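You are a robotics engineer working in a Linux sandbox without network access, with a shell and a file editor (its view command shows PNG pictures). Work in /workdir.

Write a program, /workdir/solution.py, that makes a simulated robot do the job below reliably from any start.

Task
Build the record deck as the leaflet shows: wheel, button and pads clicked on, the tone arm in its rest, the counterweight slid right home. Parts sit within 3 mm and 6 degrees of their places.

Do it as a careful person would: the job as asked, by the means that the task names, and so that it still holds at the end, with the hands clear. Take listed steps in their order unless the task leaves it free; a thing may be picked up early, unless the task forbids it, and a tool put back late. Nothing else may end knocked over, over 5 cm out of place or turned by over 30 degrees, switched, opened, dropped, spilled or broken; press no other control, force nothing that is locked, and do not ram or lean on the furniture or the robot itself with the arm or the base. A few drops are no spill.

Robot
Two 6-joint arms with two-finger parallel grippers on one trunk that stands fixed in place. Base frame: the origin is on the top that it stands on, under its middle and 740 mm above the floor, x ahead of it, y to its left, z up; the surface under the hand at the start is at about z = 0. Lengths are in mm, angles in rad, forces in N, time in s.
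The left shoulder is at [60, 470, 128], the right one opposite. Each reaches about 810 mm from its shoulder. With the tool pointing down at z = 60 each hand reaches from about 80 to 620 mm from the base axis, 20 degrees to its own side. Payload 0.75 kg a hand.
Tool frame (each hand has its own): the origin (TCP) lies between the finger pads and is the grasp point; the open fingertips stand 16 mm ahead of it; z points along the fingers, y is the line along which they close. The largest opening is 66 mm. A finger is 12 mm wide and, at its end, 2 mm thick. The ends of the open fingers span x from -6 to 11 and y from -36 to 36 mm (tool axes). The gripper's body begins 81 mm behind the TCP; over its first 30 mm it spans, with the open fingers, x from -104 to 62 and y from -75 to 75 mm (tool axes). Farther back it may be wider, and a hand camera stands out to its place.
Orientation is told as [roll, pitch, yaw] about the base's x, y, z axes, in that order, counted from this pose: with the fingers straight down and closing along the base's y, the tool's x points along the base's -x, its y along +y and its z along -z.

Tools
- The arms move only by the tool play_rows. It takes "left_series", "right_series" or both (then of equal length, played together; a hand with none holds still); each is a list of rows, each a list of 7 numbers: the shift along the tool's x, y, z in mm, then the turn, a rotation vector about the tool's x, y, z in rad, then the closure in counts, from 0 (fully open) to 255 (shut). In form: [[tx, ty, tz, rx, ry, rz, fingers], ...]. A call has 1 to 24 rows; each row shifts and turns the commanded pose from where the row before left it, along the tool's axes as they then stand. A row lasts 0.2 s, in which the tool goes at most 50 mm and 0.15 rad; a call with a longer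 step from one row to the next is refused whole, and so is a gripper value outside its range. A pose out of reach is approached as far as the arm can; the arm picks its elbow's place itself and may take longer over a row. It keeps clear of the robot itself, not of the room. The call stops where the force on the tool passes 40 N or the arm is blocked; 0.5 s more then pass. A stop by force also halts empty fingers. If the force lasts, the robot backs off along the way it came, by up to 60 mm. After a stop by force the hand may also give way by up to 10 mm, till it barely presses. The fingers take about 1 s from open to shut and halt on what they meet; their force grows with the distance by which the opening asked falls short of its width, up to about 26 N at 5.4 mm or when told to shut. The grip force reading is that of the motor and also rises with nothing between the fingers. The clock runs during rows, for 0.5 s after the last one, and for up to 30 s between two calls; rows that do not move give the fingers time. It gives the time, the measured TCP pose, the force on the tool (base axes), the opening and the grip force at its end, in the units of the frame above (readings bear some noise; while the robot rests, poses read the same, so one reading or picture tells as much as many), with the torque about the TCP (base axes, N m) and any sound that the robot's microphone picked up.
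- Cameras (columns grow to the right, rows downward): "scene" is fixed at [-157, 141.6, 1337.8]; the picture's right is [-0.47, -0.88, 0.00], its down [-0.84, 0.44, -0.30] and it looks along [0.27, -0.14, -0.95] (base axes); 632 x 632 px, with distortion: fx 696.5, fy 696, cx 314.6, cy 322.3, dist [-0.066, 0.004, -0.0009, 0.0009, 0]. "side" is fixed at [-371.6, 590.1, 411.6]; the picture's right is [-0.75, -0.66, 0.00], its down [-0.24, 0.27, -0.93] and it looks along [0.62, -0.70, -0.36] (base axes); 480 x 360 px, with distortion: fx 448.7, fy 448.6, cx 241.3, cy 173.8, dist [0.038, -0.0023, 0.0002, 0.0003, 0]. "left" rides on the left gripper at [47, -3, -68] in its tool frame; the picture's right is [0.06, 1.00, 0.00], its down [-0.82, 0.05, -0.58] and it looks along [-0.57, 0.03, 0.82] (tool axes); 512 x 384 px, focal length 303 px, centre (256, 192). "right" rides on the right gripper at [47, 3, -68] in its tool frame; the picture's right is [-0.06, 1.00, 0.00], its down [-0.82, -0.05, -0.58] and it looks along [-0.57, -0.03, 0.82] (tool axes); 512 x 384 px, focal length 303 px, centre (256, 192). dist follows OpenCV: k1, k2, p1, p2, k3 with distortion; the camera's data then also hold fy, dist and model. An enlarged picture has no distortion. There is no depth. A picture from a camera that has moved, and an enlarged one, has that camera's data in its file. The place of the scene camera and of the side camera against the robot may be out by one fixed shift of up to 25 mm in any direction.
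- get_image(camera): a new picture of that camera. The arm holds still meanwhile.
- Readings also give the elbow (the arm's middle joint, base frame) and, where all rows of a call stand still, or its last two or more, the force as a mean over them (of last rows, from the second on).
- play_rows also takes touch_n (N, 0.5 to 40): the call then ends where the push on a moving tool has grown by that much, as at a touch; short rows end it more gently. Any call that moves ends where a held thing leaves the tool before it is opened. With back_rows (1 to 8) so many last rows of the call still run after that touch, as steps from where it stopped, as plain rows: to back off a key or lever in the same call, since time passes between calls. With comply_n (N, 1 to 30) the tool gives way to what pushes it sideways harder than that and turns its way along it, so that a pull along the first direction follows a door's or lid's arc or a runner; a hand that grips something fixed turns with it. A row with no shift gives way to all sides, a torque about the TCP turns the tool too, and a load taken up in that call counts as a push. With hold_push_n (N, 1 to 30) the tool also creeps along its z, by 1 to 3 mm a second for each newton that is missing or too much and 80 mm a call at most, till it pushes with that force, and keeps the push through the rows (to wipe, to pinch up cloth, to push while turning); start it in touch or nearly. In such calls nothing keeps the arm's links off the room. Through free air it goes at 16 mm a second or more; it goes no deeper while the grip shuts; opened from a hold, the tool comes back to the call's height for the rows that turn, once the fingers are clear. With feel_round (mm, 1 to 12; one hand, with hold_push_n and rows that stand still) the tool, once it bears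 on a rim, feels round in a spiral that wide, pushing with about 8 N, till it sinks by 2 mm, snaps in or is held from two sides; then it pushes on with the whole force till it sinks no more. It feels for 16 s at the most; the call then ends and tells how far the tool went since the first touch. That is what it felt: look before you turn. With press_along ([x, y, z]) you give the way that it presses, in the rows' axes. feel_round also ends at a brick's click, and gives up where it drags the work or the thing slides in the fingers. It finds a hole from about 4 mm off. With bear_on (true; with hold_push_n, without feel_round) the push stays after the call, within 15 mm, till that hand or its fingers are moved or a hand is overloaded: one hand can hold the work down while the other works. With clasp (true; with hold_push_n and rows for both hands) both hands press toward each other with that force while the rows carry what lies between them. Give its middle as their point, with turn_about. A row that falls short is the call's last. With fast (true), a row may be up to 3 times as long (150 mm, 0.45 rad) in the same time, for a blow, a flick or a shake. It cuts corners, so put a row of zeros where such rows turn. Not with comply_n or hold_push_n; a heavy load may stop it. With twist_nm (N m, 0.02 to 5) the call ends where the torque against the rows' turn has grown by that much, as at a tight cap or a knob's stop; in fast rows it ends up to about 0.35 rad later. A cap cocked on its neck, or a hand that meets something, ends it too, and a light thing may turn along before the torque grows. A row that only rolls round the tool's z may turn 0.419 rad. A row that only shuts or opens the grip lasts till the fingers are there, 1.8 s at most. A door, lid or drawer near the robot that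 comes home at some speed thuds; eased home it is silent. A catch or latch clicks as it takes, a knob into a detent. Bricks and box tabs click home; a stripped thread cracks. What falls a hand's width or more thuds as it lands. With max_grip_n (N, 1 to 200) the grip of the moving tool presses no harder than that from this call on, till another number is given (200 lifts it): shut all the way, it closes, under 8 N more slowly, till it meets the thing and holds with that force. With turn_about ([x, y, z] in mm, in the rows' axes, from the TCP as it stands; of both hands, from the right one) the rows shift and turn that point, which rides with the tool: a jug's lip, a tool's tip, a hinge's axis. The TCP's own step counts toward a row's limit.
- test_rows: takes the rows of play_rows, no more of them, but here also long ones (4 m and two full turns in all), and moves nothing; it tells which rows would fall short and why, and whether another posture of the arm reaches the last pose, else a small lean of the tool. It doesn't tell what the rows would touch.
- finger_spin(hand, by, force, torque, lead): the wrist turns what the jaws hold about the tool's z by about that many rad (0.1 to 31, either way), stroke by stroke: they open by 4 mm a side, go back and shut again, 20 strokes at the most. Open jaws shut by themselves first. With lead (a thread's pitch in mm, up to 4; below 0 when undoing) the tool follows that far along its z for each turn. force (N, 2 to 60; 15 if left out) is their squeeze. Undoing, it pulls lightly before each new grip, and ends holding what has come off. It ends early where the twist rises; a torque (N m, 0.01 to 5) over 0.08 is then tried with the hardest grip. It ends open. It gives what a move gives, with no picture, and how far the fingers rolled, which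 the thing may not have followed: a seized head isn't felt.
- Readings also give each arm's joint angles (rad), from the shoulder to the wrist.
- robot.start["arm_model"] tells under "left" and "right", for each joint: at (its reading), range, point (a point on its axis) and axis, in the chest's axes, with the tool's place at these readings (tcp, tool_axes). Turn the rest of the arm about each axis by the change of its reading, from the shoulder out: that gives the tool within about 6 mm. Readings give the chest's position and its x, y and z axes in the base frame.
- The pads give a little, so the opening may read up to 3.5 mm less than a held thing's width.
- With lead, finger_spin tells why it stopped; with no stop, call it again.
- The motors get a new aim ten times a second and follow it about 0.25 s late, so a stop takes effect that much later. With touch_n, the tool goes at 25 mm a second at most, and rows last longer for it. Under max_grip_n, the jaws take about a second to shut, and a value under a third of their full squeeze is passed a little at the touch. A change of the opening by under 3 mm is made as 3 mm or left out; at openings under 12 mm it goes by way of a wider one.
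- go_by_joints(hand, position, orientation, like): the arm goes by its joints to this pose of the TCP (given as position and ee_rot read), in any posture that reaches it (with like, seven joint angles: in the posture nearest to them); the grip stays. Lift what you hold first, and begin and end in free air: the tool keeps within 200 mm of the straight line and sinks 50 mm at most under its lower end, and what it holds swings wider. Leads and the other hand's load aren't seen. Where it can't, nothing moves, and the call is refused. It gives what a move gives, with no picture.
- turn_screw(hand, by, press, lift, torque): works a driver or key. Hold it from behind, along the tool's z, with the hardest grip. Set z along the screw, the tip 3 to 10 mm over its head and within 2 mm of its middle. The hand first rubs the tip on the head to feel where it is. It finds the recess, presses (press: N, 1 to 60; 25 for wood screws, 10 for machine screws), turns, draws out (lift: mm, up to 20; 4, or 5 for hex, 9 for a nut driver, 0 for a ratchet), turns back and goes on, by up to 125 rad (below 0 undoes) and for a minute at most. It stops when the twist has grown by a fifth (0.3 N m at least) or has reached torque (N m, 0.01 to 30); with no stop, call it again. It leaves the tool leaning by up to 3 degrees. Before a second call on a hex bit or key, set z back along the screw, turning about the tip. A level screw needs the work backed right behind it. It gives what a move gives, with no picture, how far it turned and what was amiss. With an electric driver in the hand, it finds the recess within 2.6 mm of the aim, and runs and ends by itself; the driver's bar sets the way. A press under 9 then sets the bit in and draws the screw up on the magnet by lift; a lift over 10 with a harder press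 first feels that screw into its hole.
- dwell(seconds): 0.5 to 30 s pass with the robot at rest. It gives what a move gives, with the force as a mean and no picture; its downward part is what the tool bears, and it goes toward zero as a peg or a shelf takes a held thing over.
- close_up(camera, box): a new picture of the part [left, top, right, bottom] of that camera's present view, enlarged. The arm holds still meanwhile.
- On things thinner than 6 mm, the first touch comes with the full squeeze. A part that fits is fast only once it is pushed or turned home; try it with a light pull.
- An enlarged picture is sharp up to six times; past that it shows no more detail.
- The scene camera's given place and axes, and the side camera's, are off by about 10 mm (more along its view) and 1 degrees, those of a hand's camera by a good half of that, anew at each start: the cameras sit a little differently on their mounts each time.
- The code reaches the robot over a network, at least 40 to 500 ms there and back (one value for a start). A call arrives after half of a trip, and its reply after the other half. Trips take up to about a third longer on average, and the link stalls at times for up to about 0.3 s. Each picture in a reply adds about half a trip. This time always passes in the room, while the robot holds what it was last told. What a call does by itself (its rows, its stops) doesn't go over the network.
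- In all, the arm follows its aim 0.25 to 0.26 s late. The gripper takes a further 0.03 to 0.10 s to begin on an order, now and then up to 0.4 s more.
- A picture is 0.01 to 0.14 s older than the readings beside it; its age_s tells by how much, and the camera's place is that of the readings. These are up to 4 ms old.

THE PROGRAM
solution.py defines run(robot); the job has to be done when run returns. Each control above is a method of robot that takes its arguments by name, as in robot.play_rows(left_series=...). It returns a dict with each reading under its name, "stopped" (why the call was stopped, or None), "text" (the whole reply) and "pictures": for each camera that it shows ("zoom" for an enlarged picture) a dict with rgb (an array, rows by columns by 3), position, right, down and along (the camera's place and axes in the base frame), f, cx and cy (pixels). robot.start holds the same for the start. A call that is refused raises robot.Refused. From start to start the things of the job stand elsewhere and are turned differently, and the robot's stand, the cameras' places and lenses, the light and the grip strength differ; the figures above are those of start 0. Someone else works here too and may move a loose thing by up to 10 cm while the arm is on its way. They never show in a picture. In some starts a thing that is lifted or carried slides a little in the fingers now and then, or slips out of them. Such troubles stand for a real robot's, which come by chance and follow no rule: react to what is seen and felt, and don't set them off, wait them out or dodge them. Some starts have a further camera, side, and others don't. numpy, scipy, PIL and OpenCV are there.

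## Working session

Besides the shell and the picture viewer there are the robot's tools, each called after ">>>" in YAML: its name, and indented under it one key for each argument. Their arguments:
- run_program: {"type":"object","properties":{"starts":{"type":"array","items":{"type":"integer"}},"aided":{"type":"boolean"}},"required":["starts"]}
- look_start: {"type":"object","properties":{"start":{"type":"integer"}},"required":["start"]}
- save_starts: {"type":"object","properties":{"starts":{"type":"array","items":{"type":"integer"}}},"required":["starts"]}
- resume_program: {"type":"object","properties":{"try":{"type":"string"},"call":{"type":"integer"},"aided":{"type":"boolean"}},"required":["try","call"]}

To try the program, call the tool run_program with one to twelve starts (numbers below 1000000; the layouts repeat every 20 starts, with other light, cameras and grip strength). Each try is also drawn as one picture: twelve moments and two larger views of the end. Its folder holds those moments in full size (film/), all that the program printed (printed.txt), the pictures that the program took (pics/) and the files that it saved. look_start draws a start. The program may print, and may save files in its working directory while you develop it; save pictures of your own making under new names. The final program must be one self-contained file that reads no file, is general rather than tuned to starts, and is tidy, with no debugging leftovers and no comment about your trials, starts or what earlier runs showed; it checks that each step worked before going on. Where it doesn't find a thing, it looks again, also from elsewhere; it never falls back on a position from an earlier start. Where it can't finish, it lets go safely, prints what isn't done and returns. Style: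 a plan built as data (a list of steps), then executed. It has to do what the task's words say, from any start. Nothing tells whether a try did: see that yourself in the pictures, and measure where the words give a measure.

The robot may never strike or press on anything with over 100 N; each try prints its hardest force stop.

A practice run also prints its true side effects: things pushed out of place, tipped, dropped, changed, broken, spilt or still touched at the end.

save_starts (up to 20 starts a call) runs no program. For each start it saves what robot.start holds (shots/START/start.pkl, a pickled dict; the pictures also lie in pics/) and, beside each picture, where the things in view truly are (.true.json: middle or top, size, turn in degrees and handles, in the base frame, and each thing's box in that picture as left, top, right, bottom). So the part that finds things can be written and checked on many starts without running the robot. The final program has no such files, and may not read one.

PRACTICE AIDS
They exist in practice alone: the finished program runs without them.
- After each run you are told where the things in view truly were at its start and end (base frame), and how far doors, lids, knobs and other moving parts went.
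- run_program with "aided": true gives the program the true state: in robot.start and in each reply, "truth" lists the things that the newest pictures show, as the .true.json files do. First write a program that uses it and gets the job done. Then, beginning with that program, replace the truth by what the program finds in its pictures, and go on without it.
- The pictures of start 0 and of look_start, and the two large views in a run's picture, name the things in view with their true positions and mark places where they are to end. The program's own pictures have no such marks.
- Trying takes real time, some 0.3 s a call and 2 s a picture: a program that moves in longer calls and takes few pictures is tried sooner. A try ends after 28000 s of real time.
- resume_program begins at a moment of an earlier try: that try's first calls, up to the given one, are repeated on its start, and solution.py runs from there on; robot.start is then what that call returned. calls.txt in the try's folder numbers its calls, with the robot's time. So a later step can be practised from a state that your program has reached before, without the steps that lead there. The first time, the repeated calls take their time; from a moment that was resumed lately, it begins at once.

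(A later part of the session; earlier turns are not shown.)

```bash
cd /workdir && cat src/30_views.py src/40_kinematics.py
```

```text
# ---------------------------------------------------------------- pictures and edge fitting

class View:
    """One undistorted picture with the pose of its camera (x right, y down, z along)."""

    def __init__(self, picture, camera=None):
        self.rgb = np.asarray(picture["rgb"], np.float32)
        self.f, self.centre = float(picture["f"]), np.array([picture["cx"], picture["cy"]]) - 0.5
        axes = Rotation.from_matrix(np.c_[picture["right"], picture["down"], picture["along"]]).as_matrix()
        self.told = pose(picture["position"], axes)
        self.camera = self.told if camera is None else camera
        self.size = np.array(self.rgb.shape[1::-1])
        self.covered = np.zeros(self.rgb.shape[:2], np.uint8)
        self.blurs = {}

    @property
    def eye(self):
        return self.camera[:3, 3]

    def pixels(self, points):
        p = apply(inv(self.camera), points)
        return self.centre + self.f * p[..., :2] / np.maximum(p[..., 2:], 1.0)

    def on_level(self, pixels, z):
        """Where the rays through some pixels meet the level z."""
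        flat = (np.asarray(pixels, float) - self.centre) / self.f
        rays = np.concatenate([flat, np.ones_like(flat[..., :1])], axis=-1) @ self.camera[:3, :3].T
        return self.eye + rays * (z - self.eye[2]) / rays[..., 2:]

    def shows(self, pixels, margin=2):
        inside = ((pixels > margin) & (pixels < self.size - 1 - margin)).all(axis=-1)
        at = np.clip(np.round(pixels), 0, self.size - 1).astype(int)
        return inside & (self.covered[at[..., 1], at[..., 0]] == 0)

    def cover(self, shape, T):
        """Marks the part of the picture that a shape (with a little margin) fills."""
        for solid in shape.solids:
            for corners in solid.pieces():
                hull = cv2.convexHull(np.round(np.clip(self.pixels(apply(T, corners)), -9999, 9999)).astype(np.int32))
                cv2.fillConvexPoly(self.covered, hull, 1)
                cv2.polylines(self.covered, [hull], True, 1, max(1, round(self.f / 50)))

    def box_round(self, pixels):
        """A box for an enlarged picture that holds these pixels."""
        low, high = np.clip(pixels.min(axis=0), 0, self.size), np.clip(pixels.max(axis=0), 0, self.size)
        size = self.size * np.clip(((high - low) / self.size).max(), 1 / 6, 1)
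        corner = np.clip((low + high - size) / 2, 0, self.size - size)
        return [int(round(v)) for v in (*corner, *(corner + size))]

    def colours(self, pixels, blur=0.8):
        if blur not in self.blurs:
            self.blurs[blur] = cv2.GaussianBlur(self.rgb, (0, 0), blur)
        grid = np.asarray(pixels, np.float32).reshape(len(pixels), -1, 2)
        found = cv2.remap(self.blurs[blur], grid, None, cv2.INTER_LINEAR, borderMode=cv2.BORDER_REPLICATE)
        return found.reshape(*np.shape(pixels)[:-1], 3)

    def trace(self, points, tangents):
        """Pixels and unit normals of edge points, and which of them the picture shows."""
        pixels = self.pixels(points)
        along = self.pixels(points + 0.05 * tangents) - pixels
        scale = 0.05 * self.f / np.linalg.norm(points - self.eye, axis=1)
        keep = self.shows(pixels) & (np.linalg.norm(along, axis=1) > 0.2 * scale)
        return pixels, unit(along)[:, ::-1] * (1, -1), keep

    def slopes(self, pixels, normals, reach):
        """Offsets along each normal, and the edge strength (0 to 1) at each of them."""
        pitch = max(0.5, reach / 16)
        blur = 0.8 if pitch < 1 else 1.5 if pitch < 2 else 3.0
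        offsets = np.arange(-round(reach / pitch) - 2, round(reach / pitch) + 3) * pitch
        line = pixels[:, None] + offsets[:, None] * normals[:, None]
        side = normals[:, None, ::-1] * (2 * blur, -2 * blur)
        colour = sum(self.colours(line + k * side, blur) for k in (-1, 0, 1)) / 3
        slope = np.linalg.norm(colour[:, 2:] - colour[:, :-2], axis=2) * blur / (2 * pitch)
        slope *= self.shows(line[:, 1:-1], 1)
        return offsets[1:-1], slope


def edge_peaks(view, pixels, normals, reach):
    """The places (sub-pixel) and strengths of the edges that cross each normal."""
    offsets, slope = view.slopes(pixels, normals, reach)
    left, mid, right = slope[:, :-2], slope[:, 1:-1], slope[:, 2:]
    peak = (mid >= left) & (mid > right) & (left > 0) & (right > 0)
    shift = 0.5 * (left - right) / np.minimum(left - 2 * mid + right, -1e-6)
    places = offsets[1:-1] + np.where(peak, shift, 0) * (offsets[1] - offsets[0])
    strength = np.maximum(mid - 1.0, 0)
    return places, np.where(peak, strength / (strength + 6.0), 0)


def edge_rows(view, points, normals, about):
    """How the pixels of points move along their normals under a step about a point."""
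    p = apply(inv(view.camera), points)
    pull = np.c_[normals, -(normals * p[:, :2]).sum(axis=1) / p[:, 2]] * view.f / p[:, 2:]
    pull = pull @ view.camera[:3, :3].T
    return np.c_[pull, np.cross(points - about, pull)]


def seen_edges(shape, T, view, step, hidden=None):
    points, tangents = shape.outline(apply(inv(T), view.eye), step)
    points, tangents = apply(T, points), tangents @ T[:3, :3].T
    pixels, normals, keep = view.trace(points, tangents)
    if hidden is not None and keep.any():
        keep[keep] = ~hidden(points[keep], view.eye)
    return points[keep], tangents[keep], pixels[keep], normals[keep]


Fit = collections.namedtuple("Fit", "T support evidence information")


def fit(shape, T, views, slack, reach, step=1.0, hidden=None, about=None):
    """Moves a shape from pose T onto the edges in some views.

    slack is the 6 x 6 covariance of the step (shift, turn about the point `about`), and
    reach is how far off, in mm, the edges may lie at first. Gives the pose, the edges' mean support
    (0 to 1), the length of those that are seen less of those that are missed, and the information
    matrix that they gave. Edges that lie in the dark aren't missed.
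    """
    start, stiffness = T, np.linalg.inv(slack)
    centre = apply(inv(T), T[:3, 3] if about is None else about)
    finest = min(norm(T[:3, 3] - v.eye) / v.f for v in views)
    rounds = max(2, int(math.log(max(reach / (2.5 * finest), 1)) / math.log(1.7)) + 3)
    for level in range(rounds):
        about, measured, light = apply(T, centre), [], []
        for view in views:
            points, _, pixels, normals = seen_edges(shape, T, view, step, hidden)
            if len(points) < 6:
                continue
            width = max(2.5, reach / 1.7 ** level * view.f / np.median(np.linalg.norm(points - view.eye, axis=1)))
            measured.append((edge_rows(view, points, normals, about), width,
                             *edge_peaks(view, pixels, normals, 1.5 * width)))
            light.append(view.colours(pixels, 3.0).max(axis=1))
        if not measured:
            return Fit(start, 0.0, 0.0, np.zeros((6, 6)))
        drift = np.r_[about - apply(start, centre), turn_of(T[:3, :3] @ start[:3, :3].T)]
        move = np.zeros(6)
        for spread in (0.6, 0.5, 0.4, 0.33):
            information, gain, scores = np.zeros((6, 6)), np.zeros(6), []
            for rows, width, places, strength in measured:
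                sigma = spread * width
                weight = strength * np.exp(-0.5 * ((places - (rows @ move)[:, None]) / sigma) ** 2)
                scores.append(weight.max(axis=1))
                total = weight.sum(axis=1)
                target = (weight * places).sum(axis=1) / (total + 1e-9)
                trust = scores[-1] / (scores[-1] + 0.25) / (4 * sigma ** 2)
                information += rows.T @ (rows * trust[:, None])
                gain += rows.T @ (trust * target)
            move = np.linalg.solve(information + stiffness, gain - stiffness @ drift)
        T, scores = nudged(T, move, about), np.concatenate(scores)
    lit = np.maximum(np.clip((np.concatenate(light) - 15) / 30, 0.05, 1), scores)
    return Fit(T, float(scores.sum() / lit.sum()), step * float((scores - 0.25 * lit).sum()), information)


def spread(shift, tilt, spin=None, axis=Z, rise=None):
    """A covariance for a step: shift in mm (rise: along the axis), tilt and spin about the axis in rad."""
    along = np.outer(axis, axis)
    across = np.eye(3) - along
    C = np.zeros((6, 6))
    C[:3, :3] = shift ** 2 * across + (shift if rise is None else rise) ** 2 * along
    C[3:, 3:] = tilt ** 2 * across + (tilt if spin is None else spin) ** 2 * along
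    return C


class EdgeMap:
    """Edge strength by direction, in a shrunk picture."""

    BINS, UNSEEN = 12, 0.2

    def __init__(self, view, shrink):
        self.view, self.shrink = view, min(1.0, shrink)
        size = np.round(view.size * self.shrink).astype(int)
        self.factor = size / view.size
        small = cv2.GaussianBlur(cv2.resize(view.rgb, size, interpolation=cv2.INTER_AREA), (0, 0), 0.7)
        gx, gy = (cv2.Scharr(small, cv2.CV_32F, *d) / 32 for d in ((1, 0), (0, 1)))
        xx, yy, xy = (gx * gx).sum(axis=2), (gy * gy).sum(axis=2), (gx * gy).sum(axis=2)
        slope, direction = np.sqrt(xx + yy), 0.5 * np.arctan2(2 * xy, xx - yy)
        slope = np.maximum(slope - np.maximum(1.0, 0.6 * cv2.blur(slope, (7, 7))), 0)
        covered = cv2.resize(view.covered.astype(np.float32), size, interpolation=cv2.INTER_AREA) > 0.3
        self.strength = np.where(covered, 0, slope / (slope + 3.0))
        maps = []
        for k in range(self.BINS):
            fitting = (self.strength * np.cos(direction - k * math.pi / self.BINS) ** 8).astype(np.float32)
            fitting = cv2.GaussianBlur(cv2.dilate(fitting, np.ones((2, 2))), (0, 0), 0.7)
            maps.append(np.maximum(fitting, self.UNSEEN * covered))
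        self.maps, self.windows = np.round(255 * np.array(maps)).astype(np.uint8), {}

    def match(self, points, tangents, reach):
        """For each of some outlines: its best support, and the shift within reach (pixels) that gives it."""
        r = max(1, int(reach * self.shrink))
        if r not in self.windows:
            padded = np.pad(self.maps, ((0, 0), (2 * r, 2 * r), (2 * r, 2 * r)), constant_values=255 * self.UNSEEN)
            self.windows[r] = np.lib.stride_tricks.sliding_window_view(padded, (2 * r + 1, 2 * r + 1), axis=(1, 2))
        pixels, normals, _ = self.view.trace(points.reshape(-1, 3), tangents.reshape(-1, 3))
        bins = np.round(np.arctan2(normals[:, 1], normals[:, 0]) / math.pi * self.BINS).astype(int) % self.BINS
        last = np.array(self.windows[r].shape[2:0:-1]) - 1
        x, y = np.clip(np.round((pixels + 0.5) * self.factor) + r, 0, last).astype(int).T
        total = self.windows[r][bins, y, x].reshape(*points.shape[:2], -1).sum(axis=1, dtype=np.uint32)
        y, x = np.divmod(total.argmax(axis=1), 2 * r + 1)
        return total.max(axis=1) / (255 * points.shape[1]), np.c_[x - r, y - r] / self.factor


def outlines(shape, poses, view, step, hidden=None):
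    """The points and the tangents of a shape's seen edges at some poses, equally many for each."""
    edges = [seen_edges(shape, T, view, step, hidden)[:2] for T in poses]
    count = max(6, max(len(points) for points, _ in edges))
    return np.stack([np.array(edge)[:, np.arange(count) * len(edge[0]) // count] if len(edge[0])
                     else np.broadcast_to(view.eye, (2, count, 3)) for edge in edges], axis=1)


def slide(shape, poses, view, reach, step=1.5, hidden=None):
    """The best of some poses, once each is shifted across the view by up to reach mm to where the edges match."""
    scale = view.f / apply(inv(view.camera), apply(poses[0], shape.corners.mean(axis=0)))[2]
    supports, shifts = EdgeMap(view, 1.5 / step / scale).match(*outlines(shape, poses, view, step, hidden), reach * scale)
    return shifted(poses[supports.argmax()], view.camera[:3, :2] @ shifts[supports.argmax()] / scale)


def level_with(other, T, view):
    """Pose T, shifted along the line of sight to the height of another."""
    return pose(view.on_level(view.pixels(T[:3, 3]), other[2, 3]), T[:3, :3])


def top_view(views, low, high, scale):
    """Pictures from one place, pieced together as if the camera had looked straight down on a part of the table."""
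    eye, size = views[0].eye, np.round(np.subtract(high, low) * scale).astype(int)
    cy, cx = (high - eye[:2]) * scale
    top = View(dict(rgb=np.zeros((*size, 3)), f=scale * eye[2], cx=cx, cy=cy, position=eye, right=-Y, down=-X, along=-Z))
    points = top.on_level(np.dstack(np.meshgrid(*map(np.arange, top.size))), 0)
    total = np.zeros(size, np.float32)
    for view in views:
        pixels = view.pixels(points).astype(np.float32)
        inner = cv2.distanceTransform(np.pad(1 - view.covered[2:-2, 2:-2], 2), cv2.DIST_L1, 3)
        weight = cv2.remap(inner, pixels, None, cv2.INTER_LINEAR)
        top.rgb += weight[..., None] * cv2.remap(view.rgb, pixels, None, cv2.INTER_LINEAR)
        total += weight
    top.rgb /= np.maximum(total, 1e-6)[..., None]
    top.covered = cv2.dilate((total < 1).astype(np.uint8), np.ones((7, 7)))
    return top
# ---------------------------------------------------------------- the arms' kinematics

SHOULDER = {"left": np.array([60.0, 470, 128]), "right": np.array([60.0, -470, 128])}
JOINT_AXES = (Z, Y, Y, Z, Y, Z)
LINKS = np.array([[0, 0, 0], [59.5, 0, 300], [0, 0, 200], [0, 0, 100], [0, 0, 105], [0, 0, 94.9]])
JOINT_RANGE = np.array([[-175, 175], [-104, 70], [2, 178], [-175, 175], [-105, 126], [-175, 175]]) * DEG
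TOOL_DOWN = np.diag([-1.0, 1.0, -1.0])
LINK_WEIGHTS = np.array([0, 0.8, 0.33, 0.4, 0.12, 0.55]) * 9.81e-3
LINK_MIDDLES = np.array([0, 0.7, 0.5, 0.5, 0.5, -0.3])
SAG = np.array([0, 0.21, 0.11, 0.95, 0.47, 0]) * DEG
FRICTION = np.array([0.17, 0.55, 0.48, 0.17, 0.27, 0.22]) * DEG
FRICTION_UNDER_LOAD = np.array([0, 0.09, 0, 0, 0, 0]) * DEG
STIFFNESS = np.array([3, 3.5, 7, 1.35, 2.5, 1.25]) / DEG


def chain(hand, q):
    """The six joints' places and axes, and the tool's pose."""
    p, R, places, axes = SHOULDER[hand], np.eye(3), [], []
    for angle, axis, link in zip(q, JOINT_AXES, LINKS):
        places.append(p)
        axes.append(R @ axis)
        R = R @ turn(axis * angle)
        p = p + R @ link
    return np.array(places), np.array(axes), pose(p, R)


def jacobian(hand, q):
    places, axes, T = chain(hand, q)
    return np.c_[np.cross(axes, T[:3, 3] - places), axes].T


def postures(hand, T):
    """The elbow-up joint angles (two wrist flips) that put the tool at T; none if out of reach."""
    wrist = T[:3, 3] - T[:3, 2] * LINKS[4:, 2].sum() - SHOULDER[hand]
    upper, fore, bend = norm(LINKS[1]), LINKS[2:4, 2].sum(), math.atan2(LINKS[1, 0], LINKS[1, 2])
    cosine = (wrist @ wrist - upper ** 2 - fore ** 2) / (2 * upper * fore)
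    if abs(cosine) > 0.995:
        return []
    elbow = math.acos(cosine)
    waist = math.atan2(wrist[1], wrist[0])
    shoulder = (math.atan2(math.hypot(wrist[0], wrist[1]), wrist[2]) - bend
                - math.atan2(fore * math.sin(elbow), upper + fore * cosine))
    M = (turn(Z * waist) @ turn(Y * (shoulder + elbow + bend))).T @ T[:3, :3]
    roll, pitch = math.atan2(M[1, 2], M[0, 2]), math.acos(float(np.clip(M[2, 2], -1, 1)))
    spin = math.atan2(M[2, 1], -M[2, 0])
    return [np.array([waist, shoulder, elbow + bend, wrap(roll + flip), math.cos(flip) * pitch, wrap(spin + flip)])
            for flip in (0, math.pi)]


def joint_room(q):
    """The least distance of any joint from its end."""
    return float(np.minimum(q - JOINT_RANGE[:, 0], JOINT_RANGE[:, 1] - q).min())


def told_pose(reply, hand):
    return pose(reply[hand + "_position"], Rotation.from_euler("xyz", reply[hand + "_ee_rot"]).as_matrix() @ TOOL_DOWN)


def joint_signs(hand):
    return np.array([-1, 1, 1, -1, 1, -1]) if hand == "left" else np.ones(6)


def told_joints(reply, hand):
    return np.delete(np.array(reply[hand + "_joint angles"], float), 2) * joint_signs(hand)


def joints_at(hand, T, near):
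    """The joint angles for T that lie nearest to some others (those themselves if T is out of reach)."""
    return min(postures(hand, T) or [near], key=lambda q: norm(q - near))


def slack_band(hand, q):
    """The middle and the half width of the band in which a joint's aim can lie without moving it."""
    places, axes, T = chain(hand, q)
    middles = places + (np.vstack([places[1:], T[:3, 3]]) - places) * LINK_MIDDLES[:, None]
    levers = np.array([LINK_WEIGHTS[j:] @ (middles[j:] - places[j]) for j in range(6)])
    torques = axes[:, 1] * levers[:, 0] - axes[:, 0] * levers[:, 1]
    return -SAG * torques, FRICTION + FRICTION_UNDER_LOAD * abs(torques)


def steering(levers, axis):
    """Two light joints that steer a point across an axis, and the least lever that they have."""
    across = levers[:3] - np.outer(axis, axis @ levers[:3])
    pairs = [(pair, np.linalg.svd(across[:, pair], compute_uv=False)[-1]) for pair in ([3, 4], [0, 4], [0, 3])]
    return pairs[0] if pairs[0][1] > 85 else max(pairs, key=lambda pair: pair[1])
```

```bash
cd /workdir && cat src/50_parts.py src/55_bench.py
```

```text
# ---------------------------------------------------------------- the kit and the gripper

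def turned(*sections, start=0.0, low=0.0, high=0.0, **more):
    """A stack of cylinders, each given as (radius, top z), with chamfers at its low and high end."""
    profile = []
    for radius, top in sections:
        profile += [(radius, start), (radius, top)]
        start = top
    if low:
        r, z = profile[0]
        profile[:1] = [(r - low, z), (r, z + low)]
    if high:
        r, z = profile[-1]
        profile[-1:] = [(r, z - high), (r - high, z)]
    return Lathe(profile, **more)


def ring(radius, x, y):
    return Lathe([(radius, 0)] * 2, place=pose((x, y, 0)))


BEARING_AT, PILLAR_AT, REST_AT = (0, 35), (45, -95), (-35, -95)
WHEEL_AT, BUTTON_AT = (71.6, 106.7), (-79.15, -56)
DECK_HEIGHT = 38.0
THIRDS = [pose(rotation=turn(Z * k * 120 * DEG)) for k in range(3)]

PLINTH = Shape(block((-100, -135, -22), (100, 135, 0), paint="walnut"),
               ring(8.5, *BEARING_AT), ring(6.1, *PILLAR_AT), ring(5.14, *REST_AT),
               *[turned((9, 2.6), (3, 14), high=1.2, place=pose((*at, 0))) for at in (WHEEL_AT, BUTTON_AT)])
BEARING = Shape(turned((7.9, 22), (12, 31), low=0.8, rims=[(5.35, 31), (4.2, 29.8), (4.2, 0)], bore=4.1, paint="brass"))
SPINDLE = Shape(turned((4, 31), (10, 39), (3.5, 73), low=0.8, high=1.7, paint="steel"))
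WHEEL = Shape(turned((7, 16), rims=[(3.2, 0)], paint="brass"), turned((11.5, 30), start=16, high=0.8, paint="black"))
BUTTON = Shape(turned((13, 17), high=1.5, rims=[(3.2, 0)], paint="cream"))
PLATTER = Shape(turned((88, 13.8), rims=[(76.7, 0), (76.7, 13.8)], bore=76.65, paint="steel"),
                turned((17, 14), rims=[(3.6, 14)], bore=3.55, paint="steel"),
                *[block((14, -7.5, 0), (77.5, 7.5, 13.8), place=third, paint="steel") for third in THIRDS],
                *[turned((3, 21), start=13.8, high=1, place=third @ pose((56, 0, 0))) for third in THIRDS])
PAD = Shape(turned((11, 12), high=1.5, rims=[(3.2, 0)], paint="red"))
REST = Shape(turned((5, 21), (8, 56), low=0.8, paint="grey"), block((-4, -8.5, 56), (4, 8.5, 63.6), paint="grey"),
             block((-4, -8.5, 63.6), (4, -5, 72), paint="grey"), block((-4, 5, 63.6), (4, 8.5, 72), paint="grey"))
PILLAR = Shape(turned((5.9, 22), (12, 28), (9, 60), low=1, paint="black"), turned((3, 72), start=60, high=1.5))
TONE_ARM = Shape(turned((11, 20), high=1.5, paint="steel"),
                 turned((4, 34), start=9, place=pose((0, 0, 8), swing(Z, X)), paint="steel"),
                 turned((3.5, 116), start=9, place=pose((0, 0, 8), swing(Z, -X)), paint="steel"),
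                 block((-142, -7.8, 8), (-114.2, 7.8, 12), paint="black"), block((-140, -5, -3), (-122, 5, 8)))
WEIGHT = Shape(turned((11.4, 12), rims=[(5.2, 0), (4.2, 1), (5.2, 12), (4.2, 11)], bore=4.1, paint="brass"))

BOARD = block((-140, -110, 0), (140, 110, 8), paint="pine")
LEFT_BOARD = Shape(BOARD, turned((15, 20), start=8, place=pose((40, 0, 0))))
RIGHT_BOARD = Shape(BOARD, *[turned((r, top), start=8, rims=[(r - 5.3, top)], place=pose((x, 75, 0)))
                             for x, r, top in ((-100, 14, 18), (-35, 10, 24), (30, 12, 22), (95, 11, 22))],
                    turned((8, 22), start=8, place=pose((60, -65, 0))), block((-25, -75, 8), (-15, -55, 26)),
                    *[block((-25, y, 26), (-15, y + 5, 33)) for y in (-75, -60)],
                    *[block((63, y - 2, 8), (87, y + 2, 11)) for y in (17, -7)])


class FingerEnd(Prism):
    """The last stretch of a finger, whose upper border is no edge."""

    def outline(self, eye, step):
        points, tangents = super().outline(eye, step)
        real = points[:, 2] > self.corners[0, 2] + 0.1
        return points[real], tangents[real]


def finger_pair(kind, opening, upper, lower):
    """Two mirrored prisms between sections given as (z, inner x from, to, inner y, outer x from, to, outer y)."""
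    return [kind([(x, side * (opening / 2 + y), z) for z, x0, x1, inner, u0, u1, outer in (upper, lower)
                  for x, y in ((x0, inner), (u0, outer), (x1, inner), (u1, outer))]) for side in (-1, 1)]


FINGER_TIP = (14.8, -1.5, 8.9, 0, -1.5, 8.9, 0.5)
FINGER_WAIST = (-8, -10.5, 16, 2.6, -9, 13.6, 10.3)
FINGER_ROOT = (-52, -29, 30, 6, -25, 26, 28)


def finger_ends(opening):
    return Shape(*finger_pair(FingerEnd, opening, FINGER_WAIST, FINGER_TIP))


@functools.lru_cache(64)
def fingers(opening):
    return Shape(*finger_pair(Prism, opening, FINGER_WAIST, FINGER_TIP),
                 *finger_pair(Prism, opening, FINGER_ROOT, FINGER_WAIST))


PALM = Shape(block((-29, -75, -100), (29, 75, -56)), block((-104, -22, -138), (-25, 22, -92)),
             block((25, -12, -93), (65, 12, -68)), block((-28, -35, -215), (28, 35, -100)))
# ---------------------------------------------------------------- what stands on the bench

class Thing:
    def __init__(self, name, shape, T):
        self.name, self.shape, self.T = name, shape, T

    @property
    def corners(self):
        return apply(self.T, self.shape.corners)


def around(points, margin):
    return (np.reshape(points, (-1, 1, 3)) + margin * np.vstack([np.eye(3), -np.eye(3)])).reshape(-1, 3)


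def hidden_by(things):
    """A test of which points these things hide from an eye."""
    def hidden(points, eye):
        found = np.zeros(len(points), bool)
        rays = unit(eye - points)
        for thing in things:
            corners = thing.corners
            middle, radius = corners.mean(axis=0), norm(np.ptp(corners, axis=0)) / 2
            ahead = ((middle - points) * rays).sum(axis=1)
            near = (np.linalg.norm(np.cross(middle - points, rays), axis=1) < radius) & (ahead > -radius) & ~found
            if near.any():
                starts = points + rays * np.maximum(ahead - radius, 0)[:, None]
                found[near] = thing.shape.hides(apply(inv(thing.T), starts[near]), apply(inv(thing.T), eye),
                                                max(1, radius / 45))
        return found
    return hidden


class Relief:
    """How high things stand over each square millimetre of the table, widened by some margins."""

    CORNER, SIZE = np.array([-150, -750]), np.array([950, 1500])
    MARGINS = (2, 4, 7, 11, 18)

    def __init__(self, things):
        pieces = [apply(t.T, corners) for t in things for solid in t.shape.solids for corners in solid.pieces()]
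        height = np.zeros(self.SIZE[::-1], np.uint16)
        for corners in sorted(pieces, key=lambda c: c[:, 2].max()):
            hull = cv2.convexHull(np.round(corners[:, :2] - self.CORNER).astype(np.int32))
            cv2.fillConvexPoly(height, hull, max(0, round(corners[:, 2].max())))
        self.maps = {m: cv2.dilate(height, cv2.getStructuringElement(cv2.MORPH_ELLIPSE, (2 * m + 1, 2 * m + 1)))
                     for m in self.MARGINS}

    def under(self, points, margin):
        x, y = np.clip(np.round(points[:, :2] - self.CORNER).astype(int), 0, self.SIZE - 1).T
        return self.maps[margin][y, x].astype(float)

    def gap(self, points, margin):
        """The least height of some points over what lies within a margin of them."""
        return float((points[:, 2] - self.under(points, margin)).min())

    def room(self, points, gap=1.0):
        """The widest margin that the points keep."""
        kept = 0
        for margin in self.MARGINS:
            if self.gap(points, margin) < gap:
                break
            kept = margin
        return kept


class Bench(dict):
    """The things on the table by their names, and which of them are seated on which."""

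    def __init__(self):
        super().__init__()
        self.seated = {}

    def add(self, name, shape, T):
        self[name] = Thing(name, shape, T)

    def others(self, *things):
        return [thing for thing in self.values() if thing not in things]

    def relief(self, *without):
        return Relief(self.others(*without))

    def place(self, name, T):
        """Notes where a thing is; what is seated on it goes along."""
        step, self[name].T = T @ inv(self[name].T), T
        for part, onto in self.seated.items():
            if onto == name:
                self.place(part, step @ self[part].T)


@functools.lru_cache(None)
def gripper_points(opening):
    ends, roots = fingers(opening).solids[:2], fingers(opening).solids[2:]
    palm = [points + 3 * normals for points, normals in (solid.skin(12) for solid in PALM.solids)]
    return np.vstack([s.skin(3.5)[0] for s in ends] + [s.skin(9)[0] for s in roots] + palm)


def link_points(hand, q):
    """Points round the forearm and the wrist."""
    places = chain(hand, q)[0]
    line = np.vstack([np.linspace(places[2], places[4], 12), np.linspace(places[4], places[5], 5)[:2]])
    return (line[:, None] + 36 * np.array([X, -X, Y, -Y, -Z])).reshape(-1, 3)
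```

```bash
cd /workdir && cat src/60_hand.py src/65_calibration.py
```

```text
# ---------------------------------------------------------------- one arm with its gripper and camera

# What an arm's readings don't tell: six joint offsets, a step of the camera's mount, a step of the arm's base.
FLAW_SPREAD = np.r_[np.array([0.5, 0.4, 0.4, 2, 2, 2]) * DEG, 6, 6, 6, np.full(3, 0.6 * DEG),
                    5, 4, 1.5, np.array([0.3, 0.4, 0.1]) * DEG]
FULL_OPENING = 66.0
SHAKE = 1.3
LEVELS = (0, 70, 100, 130, 170, 220, 290)
DRAWN_IN = np.array([-22, 100, 0, 102, 0]) * DEG


class Setback(Exception):
    """Something went otherwise than planned."""


def closure_for(opening):
    return int(np.clip(round(255 * (1 - opening / FULL_OPENING)), 0, 255))


class Hand:
    """Poses are true ones, in the base frame, unless they are called told (as the motors read them)."""

    def __init__(self, robot, name):
        self.robot, self.name = robot, name
        self.flaws = np.zeros(len(FLAW_SPREAD))
        self.note(robot.start)
        self.told_mount = inv(self.told) @ View(robot.start["pictures"][name]).told
        self.aim, self.closure, self.trim = self.told, 0, np.zeros(6)
        self.load, self.load_pose, self.heard_click = None, None, False

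    def note(self, reply):
        self.reply = reply
        self.told = told_pose(reply, self.name)
        self.q = joints_at(self.name, self.told, told_joints(reply, self.name))
        self.opening = reply[self.name + "_gripper_width"]
        return reply

    def tool_at(self, q, flaws=None):
        flaws = self.flaws if flaws is None else flaws
        return nudged(chain(self.name, q + flaws[:6])[2], flaws[12:], SHOULDER[self.name])

    def mount(self, flaws=None):
        return self.told_mount @ nudged(np.eye(4), (self.flaws if flaws is None else flaws)[6:12])

    @property
    def tool(self):
        return self.tool_at(self.q)

    @property
    def held(self):
        """The pose of the load."""
        return self.tool @ self.load_pose

    def postures(self, T):
        """The joint readings at which the tool truly is at T."""
        base = nudged(np.eye(4), self.flaws[12:], SHOULDER[self.name])
        return [q - self.flaws[:6] for q in postures(self.name, inv(base) @ T)]

    def joints_for(self, T, near):
        return min(self.postures(T) or [near], key=lambda q: norm(q - near))

    def posture(self, T, near=None):
        """A sound posture for T (if given, close to another), or None."""
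        sound = [q for q in self.postures(T) if joint_room(q) > 4 * DEG and abs(q[4]) > 10 * DEG and q[2] > 24 * DEG
                 and (near is None or (abs(q - near).max() < 50 * DEG and q[4] * near[4] > 0))]
        return min(sound, key=lambda q: abs(q[3]) + 0.4 * abs(q[5]), default=None)

    def body(self, opening=None):
        """Points on the gripper and on what it holds, in the tool's frame."""
        points = gripper_points(round(self.opening if opening is None else opening))
        return points if self.load is None else np.vstack([points, apply(self.load_pose, self.load.shape.corners)])

    def raised(self, q, level):
        """A posture like q in which the hand is above a level, drawn in if the arm would be too short."""
        T = self.tool_at(q)
        rise = level - apply(T, self.body())[:, 2].min()
        inward = unit((SHOULDER[self.name] - chain(self.name, q)[0][4]) * (1, 1, 0))
        for draw in (0, 0.2, -0.2, 0.4, 0.7, -0.5, 1.0):
            higher = q if rise < 1 else self.posture(shifted(T, rise * (Z + draw * inward)), q)
            if higher is not None:
                return higher
        return None

    def is_clear(self, start, end, relief, margin, gap):
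        """Whether the joints' straight way between two postures keeps clear of things."""
        body = self.body()
        return all(relief.gap(np.vstack([apply(self.tool_at(q), body), link_points(self.name, q)]), margin) > gap
                   for q in np.linspace(start, end, 2 + int(abs(end - start).max() / (2 * DEG))))

    def exits(self, q, relief, gap):
        """The postures to which the hand can rise from q, by their levels."""
        raised = {level: self.raised(q, level) for level in LEVELS}
        return {level: up for level, up in raised.items() if up is not None and self.is_clear(q, up, relief, 2, gap)}

    def route(self, goal, relief):
        """Postures that lead over everything from above the hand to above a goal, with the arm drawn in if need be."""
        def is_free(start, end):
            return self.is_clear(start, end, relief, 18, 22)
        ups, overs = self.exits(self.q, relief, -4), self.exits(goal, relief, 0)
        for level in LEVELS:
            if level in ups and level in overs and is_free(ups[level], overs[level]):
                return [ups[level], overs[level]]
        first, last = (np.r_[q[0], DRAWN_IN] for q in (self.q, goal))
        up = next((q for q in ups.values() if is_free(q, first)), None)
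        over = next((q for q in overs.values() if is_free(last, q)), None)
        if up is None or over is None or not is_free(first, last):
            raise Setback(f"the {self.name} arm has no clear way")
        return [up, first, last, over]

    def transit(self, goal, relief):
        """Goes to a posture: straight up, over everything by the joints, and straight down."""
        up, *onward = self.route(goal, relief)
        if up is not self.q:
            self.move((self.tool_at(up), 120))
        for q in onward:
            self.travel(q)
        if onward[-1] is not goal:
            self.move((self.tool_at(goal), 100))

    def travel(self, q):
        """Goes by the joints to these readings, by halves where the robot finds the way too roundabout."""
        middle, half = slack_band(self.name, q)
        ahead = q + middle + half * np.clip((q - self.q) / FRICTION, -1, 1)
        aim = chain(self.name, ahead)[2]
        try:
            reply = self.robot.go_by_joints(
                hand=self.name, position=aim[:3, 3].tolist(),
                orientation=Rotation.from_matrix(aim[:3, :3] @ TOOL_DOWN).as_euler("xyz").tolist(),
                like=np.insert(ahead * joint_signs(self.name), 2, 0).tolist())
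        except self.robot.Refused as why:
            if abs(q - self.q).max() < 20 * DEG:
                raise Setback(f"the {self.name} arm won't go there ({why})")
            self.travel((self.q + q) / 2)
            self.travel(q)
        else:
            self.arrive(reply, aim)

    def anchor(self):
        """Tells the arm to stay where it is, whatever it was aiming at."""
        self.travel(self.q)

    def play(self, aims, **options):
        """Plays rows through some aims for the joints."""
        rows, ends = [], [self.aim]
        for aim in aims:
            way = difference(chain(self.name, aim)[2], ends[-1])
            start, count = ends[-1], 1 + int(max(norm(way[:3]) / 48, norm(way[3:]) / 0.14))
            for k in range(count):
                step = inv(ends[-1]) @ nudged(start, way * (k + 1) / count)
                shift, spin = step[:3, 3].round(1), turn_of(step).round(4)
                rows.append([*shift.tolist(), *spin.tolist(), self.closure])
                ends.append(ends[-1] @ pose(shift, turn(spin)))
        for first in range(0, len(rows), 24):
            reply = self.robot.play_rows(**{self.name + "_series": rows[first:first + 24]}, **options)
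            self.arrive(reply, ends[min(first + 24, len(rows))])

    def arrive(self, reply, aim):
        self.note(reply)
        self.aim = self.told if reply["stopped"] else aim
        self.heard_click |= bool(re.search("heard.*(snap|click)", reply["text"]))
        if reply["stopped"] or "out of reach" in reply["text"]:
            raise Setback(reply["stopped"] or f"the {self.name} arm fell short")

    def move(self, *legs, loose=(), **options):
        """Goes straight from pose to pose; each leg is (pose, speed in mm a second).

        Each joint is led by what its friction will hold back, but the loose ones are shaken
        instead, so that they give way to the least push.
        """
        start, path = self.tool, [self.q]
        for end, speed in legs:
            way = difference(end, start)
            count = 1 + int(max(norm(way[:3]) / (0.2 * speed), norm(way[3:]) / 0.12))
            for k in range(count):
                path.append(self.joints_for(nudged(start, way * (k + 1) / count), path[-1]))
            start = end
        aims = []
        for k in [*range(1, len(path)), len(path) - 1]:
            middle, half = slack_band(self.name, path[k])
            ways = np.clip((path[min(k + 1, len(path) - 1)] - path[max(k - 2, 0)]) / (0.25 * FRICTION), -1, 1)
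            ways[list(loose)] = SHAKE * (-1) ** len(aims)
            aims.append(path[k] + middle + self.trim + half * ways)
        self.play(aims + [path[-1] + middle + self.trim], **options)

    def levers(self, point):
        """How a point that rides with the tool moves, and how the tool turns, with each joint."""
        J = jacobian(self.name, self.q)
        return np.vstack([J[:3] + np.cross(J[3:].T, point - self.tool[:3, 3]).T, J[3:]])

    def light_joints(self, axis):
        return steering(jacobian(self.name, self.q), axis)[0]

    def ease(self, change, loose, rows=6, bend=0.0):
        """Changes the posture by a little while the loose joints are shaken free of their friction.

        bend is how far the joints' aims have to lead for a force that the tool is to put on something.
        """
        middle, half = slack_band(self.name, self.q)
        change = change * min(1.0, 3 * DEG / (abs(change).max() + 1e-9))
        ways, rest = np.sign(change), self.q + middle + self.trim + bend
        aims = []
        for k in range(rows):
            ways[loose] = SHAKE * (-1) ** k
            aims.append(rest + change * min(1, (k + 1) / (rows - 3)) + half * ways)
        self.play(aims + [rest + change])

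    def correction(self, rider, goal, with_turn, driving=True):
        """The change of a few joints that takes a frame riding with the tool to a goal: two light ones steer it,
        one may drive it along the goal's z axis, and the last may turn it about that axis."""
        light, now = self.light_joints(goal[:3, 2]), self.tool @ rider
        to_goal = np.kron(np.eye(2), goal[:3, :3].T)
        levers, way = to_goal @ self.levers(now[:3, 3]), to_goal @ difference(goal, now)
        drive = min((j for j in range(5) if j not in light),
                    key=lambda j: norm(np.linalg.solve(levers[:3, [*light, j]] + 1e-6 * np.eye(3), Z)))
        joints, rows = light + [drive] * driving + [5] * with_turn, [0, 1] + [2] * driving + [5] * with_turn
        change = np.zeros(6)
        change[joints] = np.linalg.solve(levers[np.ix_(rows, joints)], way[rows])
        return change, light + [5] * with_turn

    def miss(self, rider, goal):
        """Where a frame riding with the tool stands against a goal, in the goal's axes."""
        return difference(inv(goal) @ self.tool @ rider, np.eye(4))

    def settle(self, rider, goal, with_turn=False):
        """Lines a riding frame up with a goal's z axis, and learns by how much the light joints fall short."""
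        for _ in range(6):
            change, light = self.correction(rider, goal, with_turn, driving=False)
            wanted = self.q + change
            self.ease(change, light)
            self.trim[light] = np.clip(self.trim + 0.6 * (wanted - self.q), -DEG, DEG)[light]
            miss = self.miss(rider, goal)
            if norm(miss[:2]) < 0.4 and not (with_turn and abs(miss[5]) > 0.3 * DEG):
                return

    def drive(self, rider, goal, most, with_turn=False):
        """Drives a riding frame down a goal's z axis in short strokes, pressing harder while it lags.

        Ends at the goal, at a click, or where the most force gets it no farther; gives the way that is left.
        """
        force, stroke = 0.0, 3.0
        left = self.miss(rider, goal)[2]
        while left > 0.3 and not self.heard_click:
            stroke = min(stroke, left + 1)
            levers = self.levers((self.tool @ rider)[:3, 3])[:3]
            try:
                self.ease(*self.correction(rider, goal @ pose((left - stroke) * Z), with_turn),
                          bend=-1e-3 * force * (goal[:3, 2] @ levers) / STIFFNESS)
            except Setback as why:
                if "force" not in str(why):
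                    raise
                break
            gained, left = left - self.miss(rider, goal)[2], self.miss(rider, goal)[2]
            if gained < 0.5 and force >= most:
                break
            lag = 1 - gained / stroke
            force = float(np.clip(force + (5 * lag if lag > 0.3 or lag < 0 else 0), 0, most))
            stroke = 3.0 if lag > 0.3 or force else 6.0
        return left

    def set_opening(self, opening, **options):
        self.closure = closure_for(opening)
        self.play([self.q + slack_band(self.name, self.q)[0] + self.trim], **options)

    def viewpoint(self, point, yaw, lean, distance):
        """The tool's pose at which the camera looks at a point; yaw counts from the arm's own direction."""
        x, y, _ = point - SHOULDER[self.name]
        R = turn(Z * (math.atan2(y, x) + yaw)) @ turn(-Y * lean) @ TOOL_DOWN
        return pose(point - R @ apply(self.mount(), distance * Z), R)

    def view_of(self, picture):
        view = View(picture)
        view.q = joints_at(self.name, view.told @ inv(self.told_mount), self.q)
        return self.orient(view)

    def orient(self, view):
        """Sets a view's camera, and marks the fingers in it, by the flaws as they are now known."""
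        view.tool = self.tool_at(view.q)
        view.camera = view.tool @ self.mount()
        view.covered[:] = 0
        view.cover(fingers(self.opening), view.tool)
        return view

    def outlook(self):
        """A view in the tool's frame that marks what the fingers and the load hide from the camera."""
        view = View(self.robot.start["pictures"][self.name], self.mount())
        view.cover(fingers(self.opening), np.eye(4))
        if self.load:
            view.cover(self.load.shape, self.load_pose)
        return view

    def look(self, points=None):
        """The camera's whole picture, or an enlarged one of the part that holds some points."""
        if points is None:
            return self.view_of(self.robot.get_image(camera=self.name)["pictures"][self.name])
        whole = self.outlook()
        box = whole.box_round(whole.pixels(apply(inv(self.tool), points)))
        return self.view_of(self.robot.close_up(camera=self.name, box=box)["pictures"]["zoom"])
# ---------------------------------------------------------------- measuring the arms' flaws

# Each view: the point of the plinth that the left hand looks at (the right one: mirrored), yaw, lean and distance.
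CALIBRATION_VIEWS = [((0, 30), 0, 0, 280), ((-10, 60), 50, -5, 250), ((0, 30), -50, 0, 260),
                     ((10, -30), 0, 25, 300), ((0, 90), 20, -15, 260), ((0, -40), -10, 5, 250)]


class Calibration:
    """Finds both arms' flaws and the plinth's place from pictures of the plinth and of the fingers."""

    def __init__(self, hands, plinth):
        self.hands, self.guess, self.plinth = hands, plinth, plinth
        self.views, self.sightings = [], {}

    def note(self, hand, view, found, floor, of_fingers):
        """Keeps a fit to the plinth (or the fingers) in a view, with a floor for its covariance."""
        self.sightings.pop((view, of_fingers), None)
        if found.support > 0.25:
            covariance = np.linalg.inv(found.information + 1e-6 * np.eye(6)) + floor
            whitening = np.linalg.cholesky(np.linalg.inv(covariance)).T
            self.sightings[view, of_fingers] = (hand, inv(view.camera), found.T, whitening)

    def sight_fingers(self, hand):
        """Fits the fingers to what is dark in all of a hand's views."""
        views = [view for owner, view in self.views if owner is hand]
        light = np.max([view.rgb for view in views], axis=(0, 3))
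        shadow = hand.outlook()
        shadow.covered[:] = 0
        shadow.rgb = np.dstack([200 * np.clip(light / np.median(light), 0.2, 0.8)] * 3)
        ends, along = finger_ends(hand.opening), shadow.camera[:3, 2]
        starts = [slide(ends, [pose(along * depth)], shadow, 14, 0.7) for depth in range(-21, 22, 3)]
        best = max((fit(ends, T, [shadow], spread(4, 0.015), 2.5, 0.5) for T in starts), key=lambda f: f.support)
        self.note(hand, shadow, best, spread(0.15, 1.0 * DEG), True)

    def sight_plinth(self, hand, view, reach):
        along = hand.orient(view).camera[:3, 2]
        rolls = [nudged(self.plinth, np.r_[along * depth, along * angle * DEG], view.eye)
                 for angle in range(-8, 9, 2) for depth in (0, -15, 15)]
        starts = [slide(PLINTH, rolls, view, reach, 3)] + [self.plinth] * (reach < 30)
        rough = [fit(PLINTH, T, [view], spread(15, 0.06), 10, 2).T for T in starts]
        best = max((fit(PLINTH, T, [view], spread(15, 0.06), 1.5, 1) for T in rough), key=lambda f: f.evidence)
        self.note(hand, view, best, spread(0.15, 0.04 * DEG), False)

    def unpack(self, x):
        flaws = dict(zip(self.hands, x[3:].reshape(len(self.hands), -1) * FLAW_SPREAD))
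        return flaws, nudged(self.guess, np.r_[30 * x[:2], 0, 0, 0, 2 * DEG * x[2]])

    def misfits(self, x):
        flaws, plinth = self.unpack(x)
        found = []
        for (view, of_fingers), (hand, to_camera, T, whitening) in self.sightings.items():
            seen = inv(hand.mount(flaws[hand]))
            if not of_fingers:
                seen = seen @ inv(hand.tool_at(view.q, flaws[hand])) @ plinth
            found.append(whitening @ difference(inv(to_camera) @ seen, T))
        return np.reshape(found, (-1, 6))

    def solve(self):
        """Gives the misfit of each sighting."""
        x = np.zeros(3 + len(self.hands) * len(FLAW_SPREAD))
        for tolerance in (1e6, 3000, 300, 100, 30, 12):
            misfits = self.misfits(x)
            trust = np.repeat(1 / (1 + (misfits ** 2).sum(axis=1) / tolerance), 6)
            J = np.array([(self.misfits(x + 1e-4 * e) - misfits).ravel() / 1e-4 for e in np.eye(len(x))]).T
            x -= np.linalg.solve(J.T @ (J * trust[:, None]) + np.eye(len(x)), J.T @ (trust * misfits.ravel()) + x)
        flaws, self.plinth = self.unpack(x)
        for hand in self.hands:
            hand.flaws = flaws[hand]
        return np.linalg.norm(self.misfits(x), axis=1)

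    def work_out(self):
        """Fits all views, roughly first and then from what that gave; gives the hands that need more views."""
        for hand in self.hands:
            self.sight_fingers(hand)
        for reach in (70, 25, 10):
            self.solve()
            for hand, view in self.views:
                self.sight_plinth(hand, view, reach)
        good = collections.Counter((self.sightings[key][0], key[1]) for key, misfit in zip(self.sightings, self.solve()) if misfit < 4)
        return [hand for hand in self.hands if good[hand, False] < 5 or good[hand, True] < 1]
```

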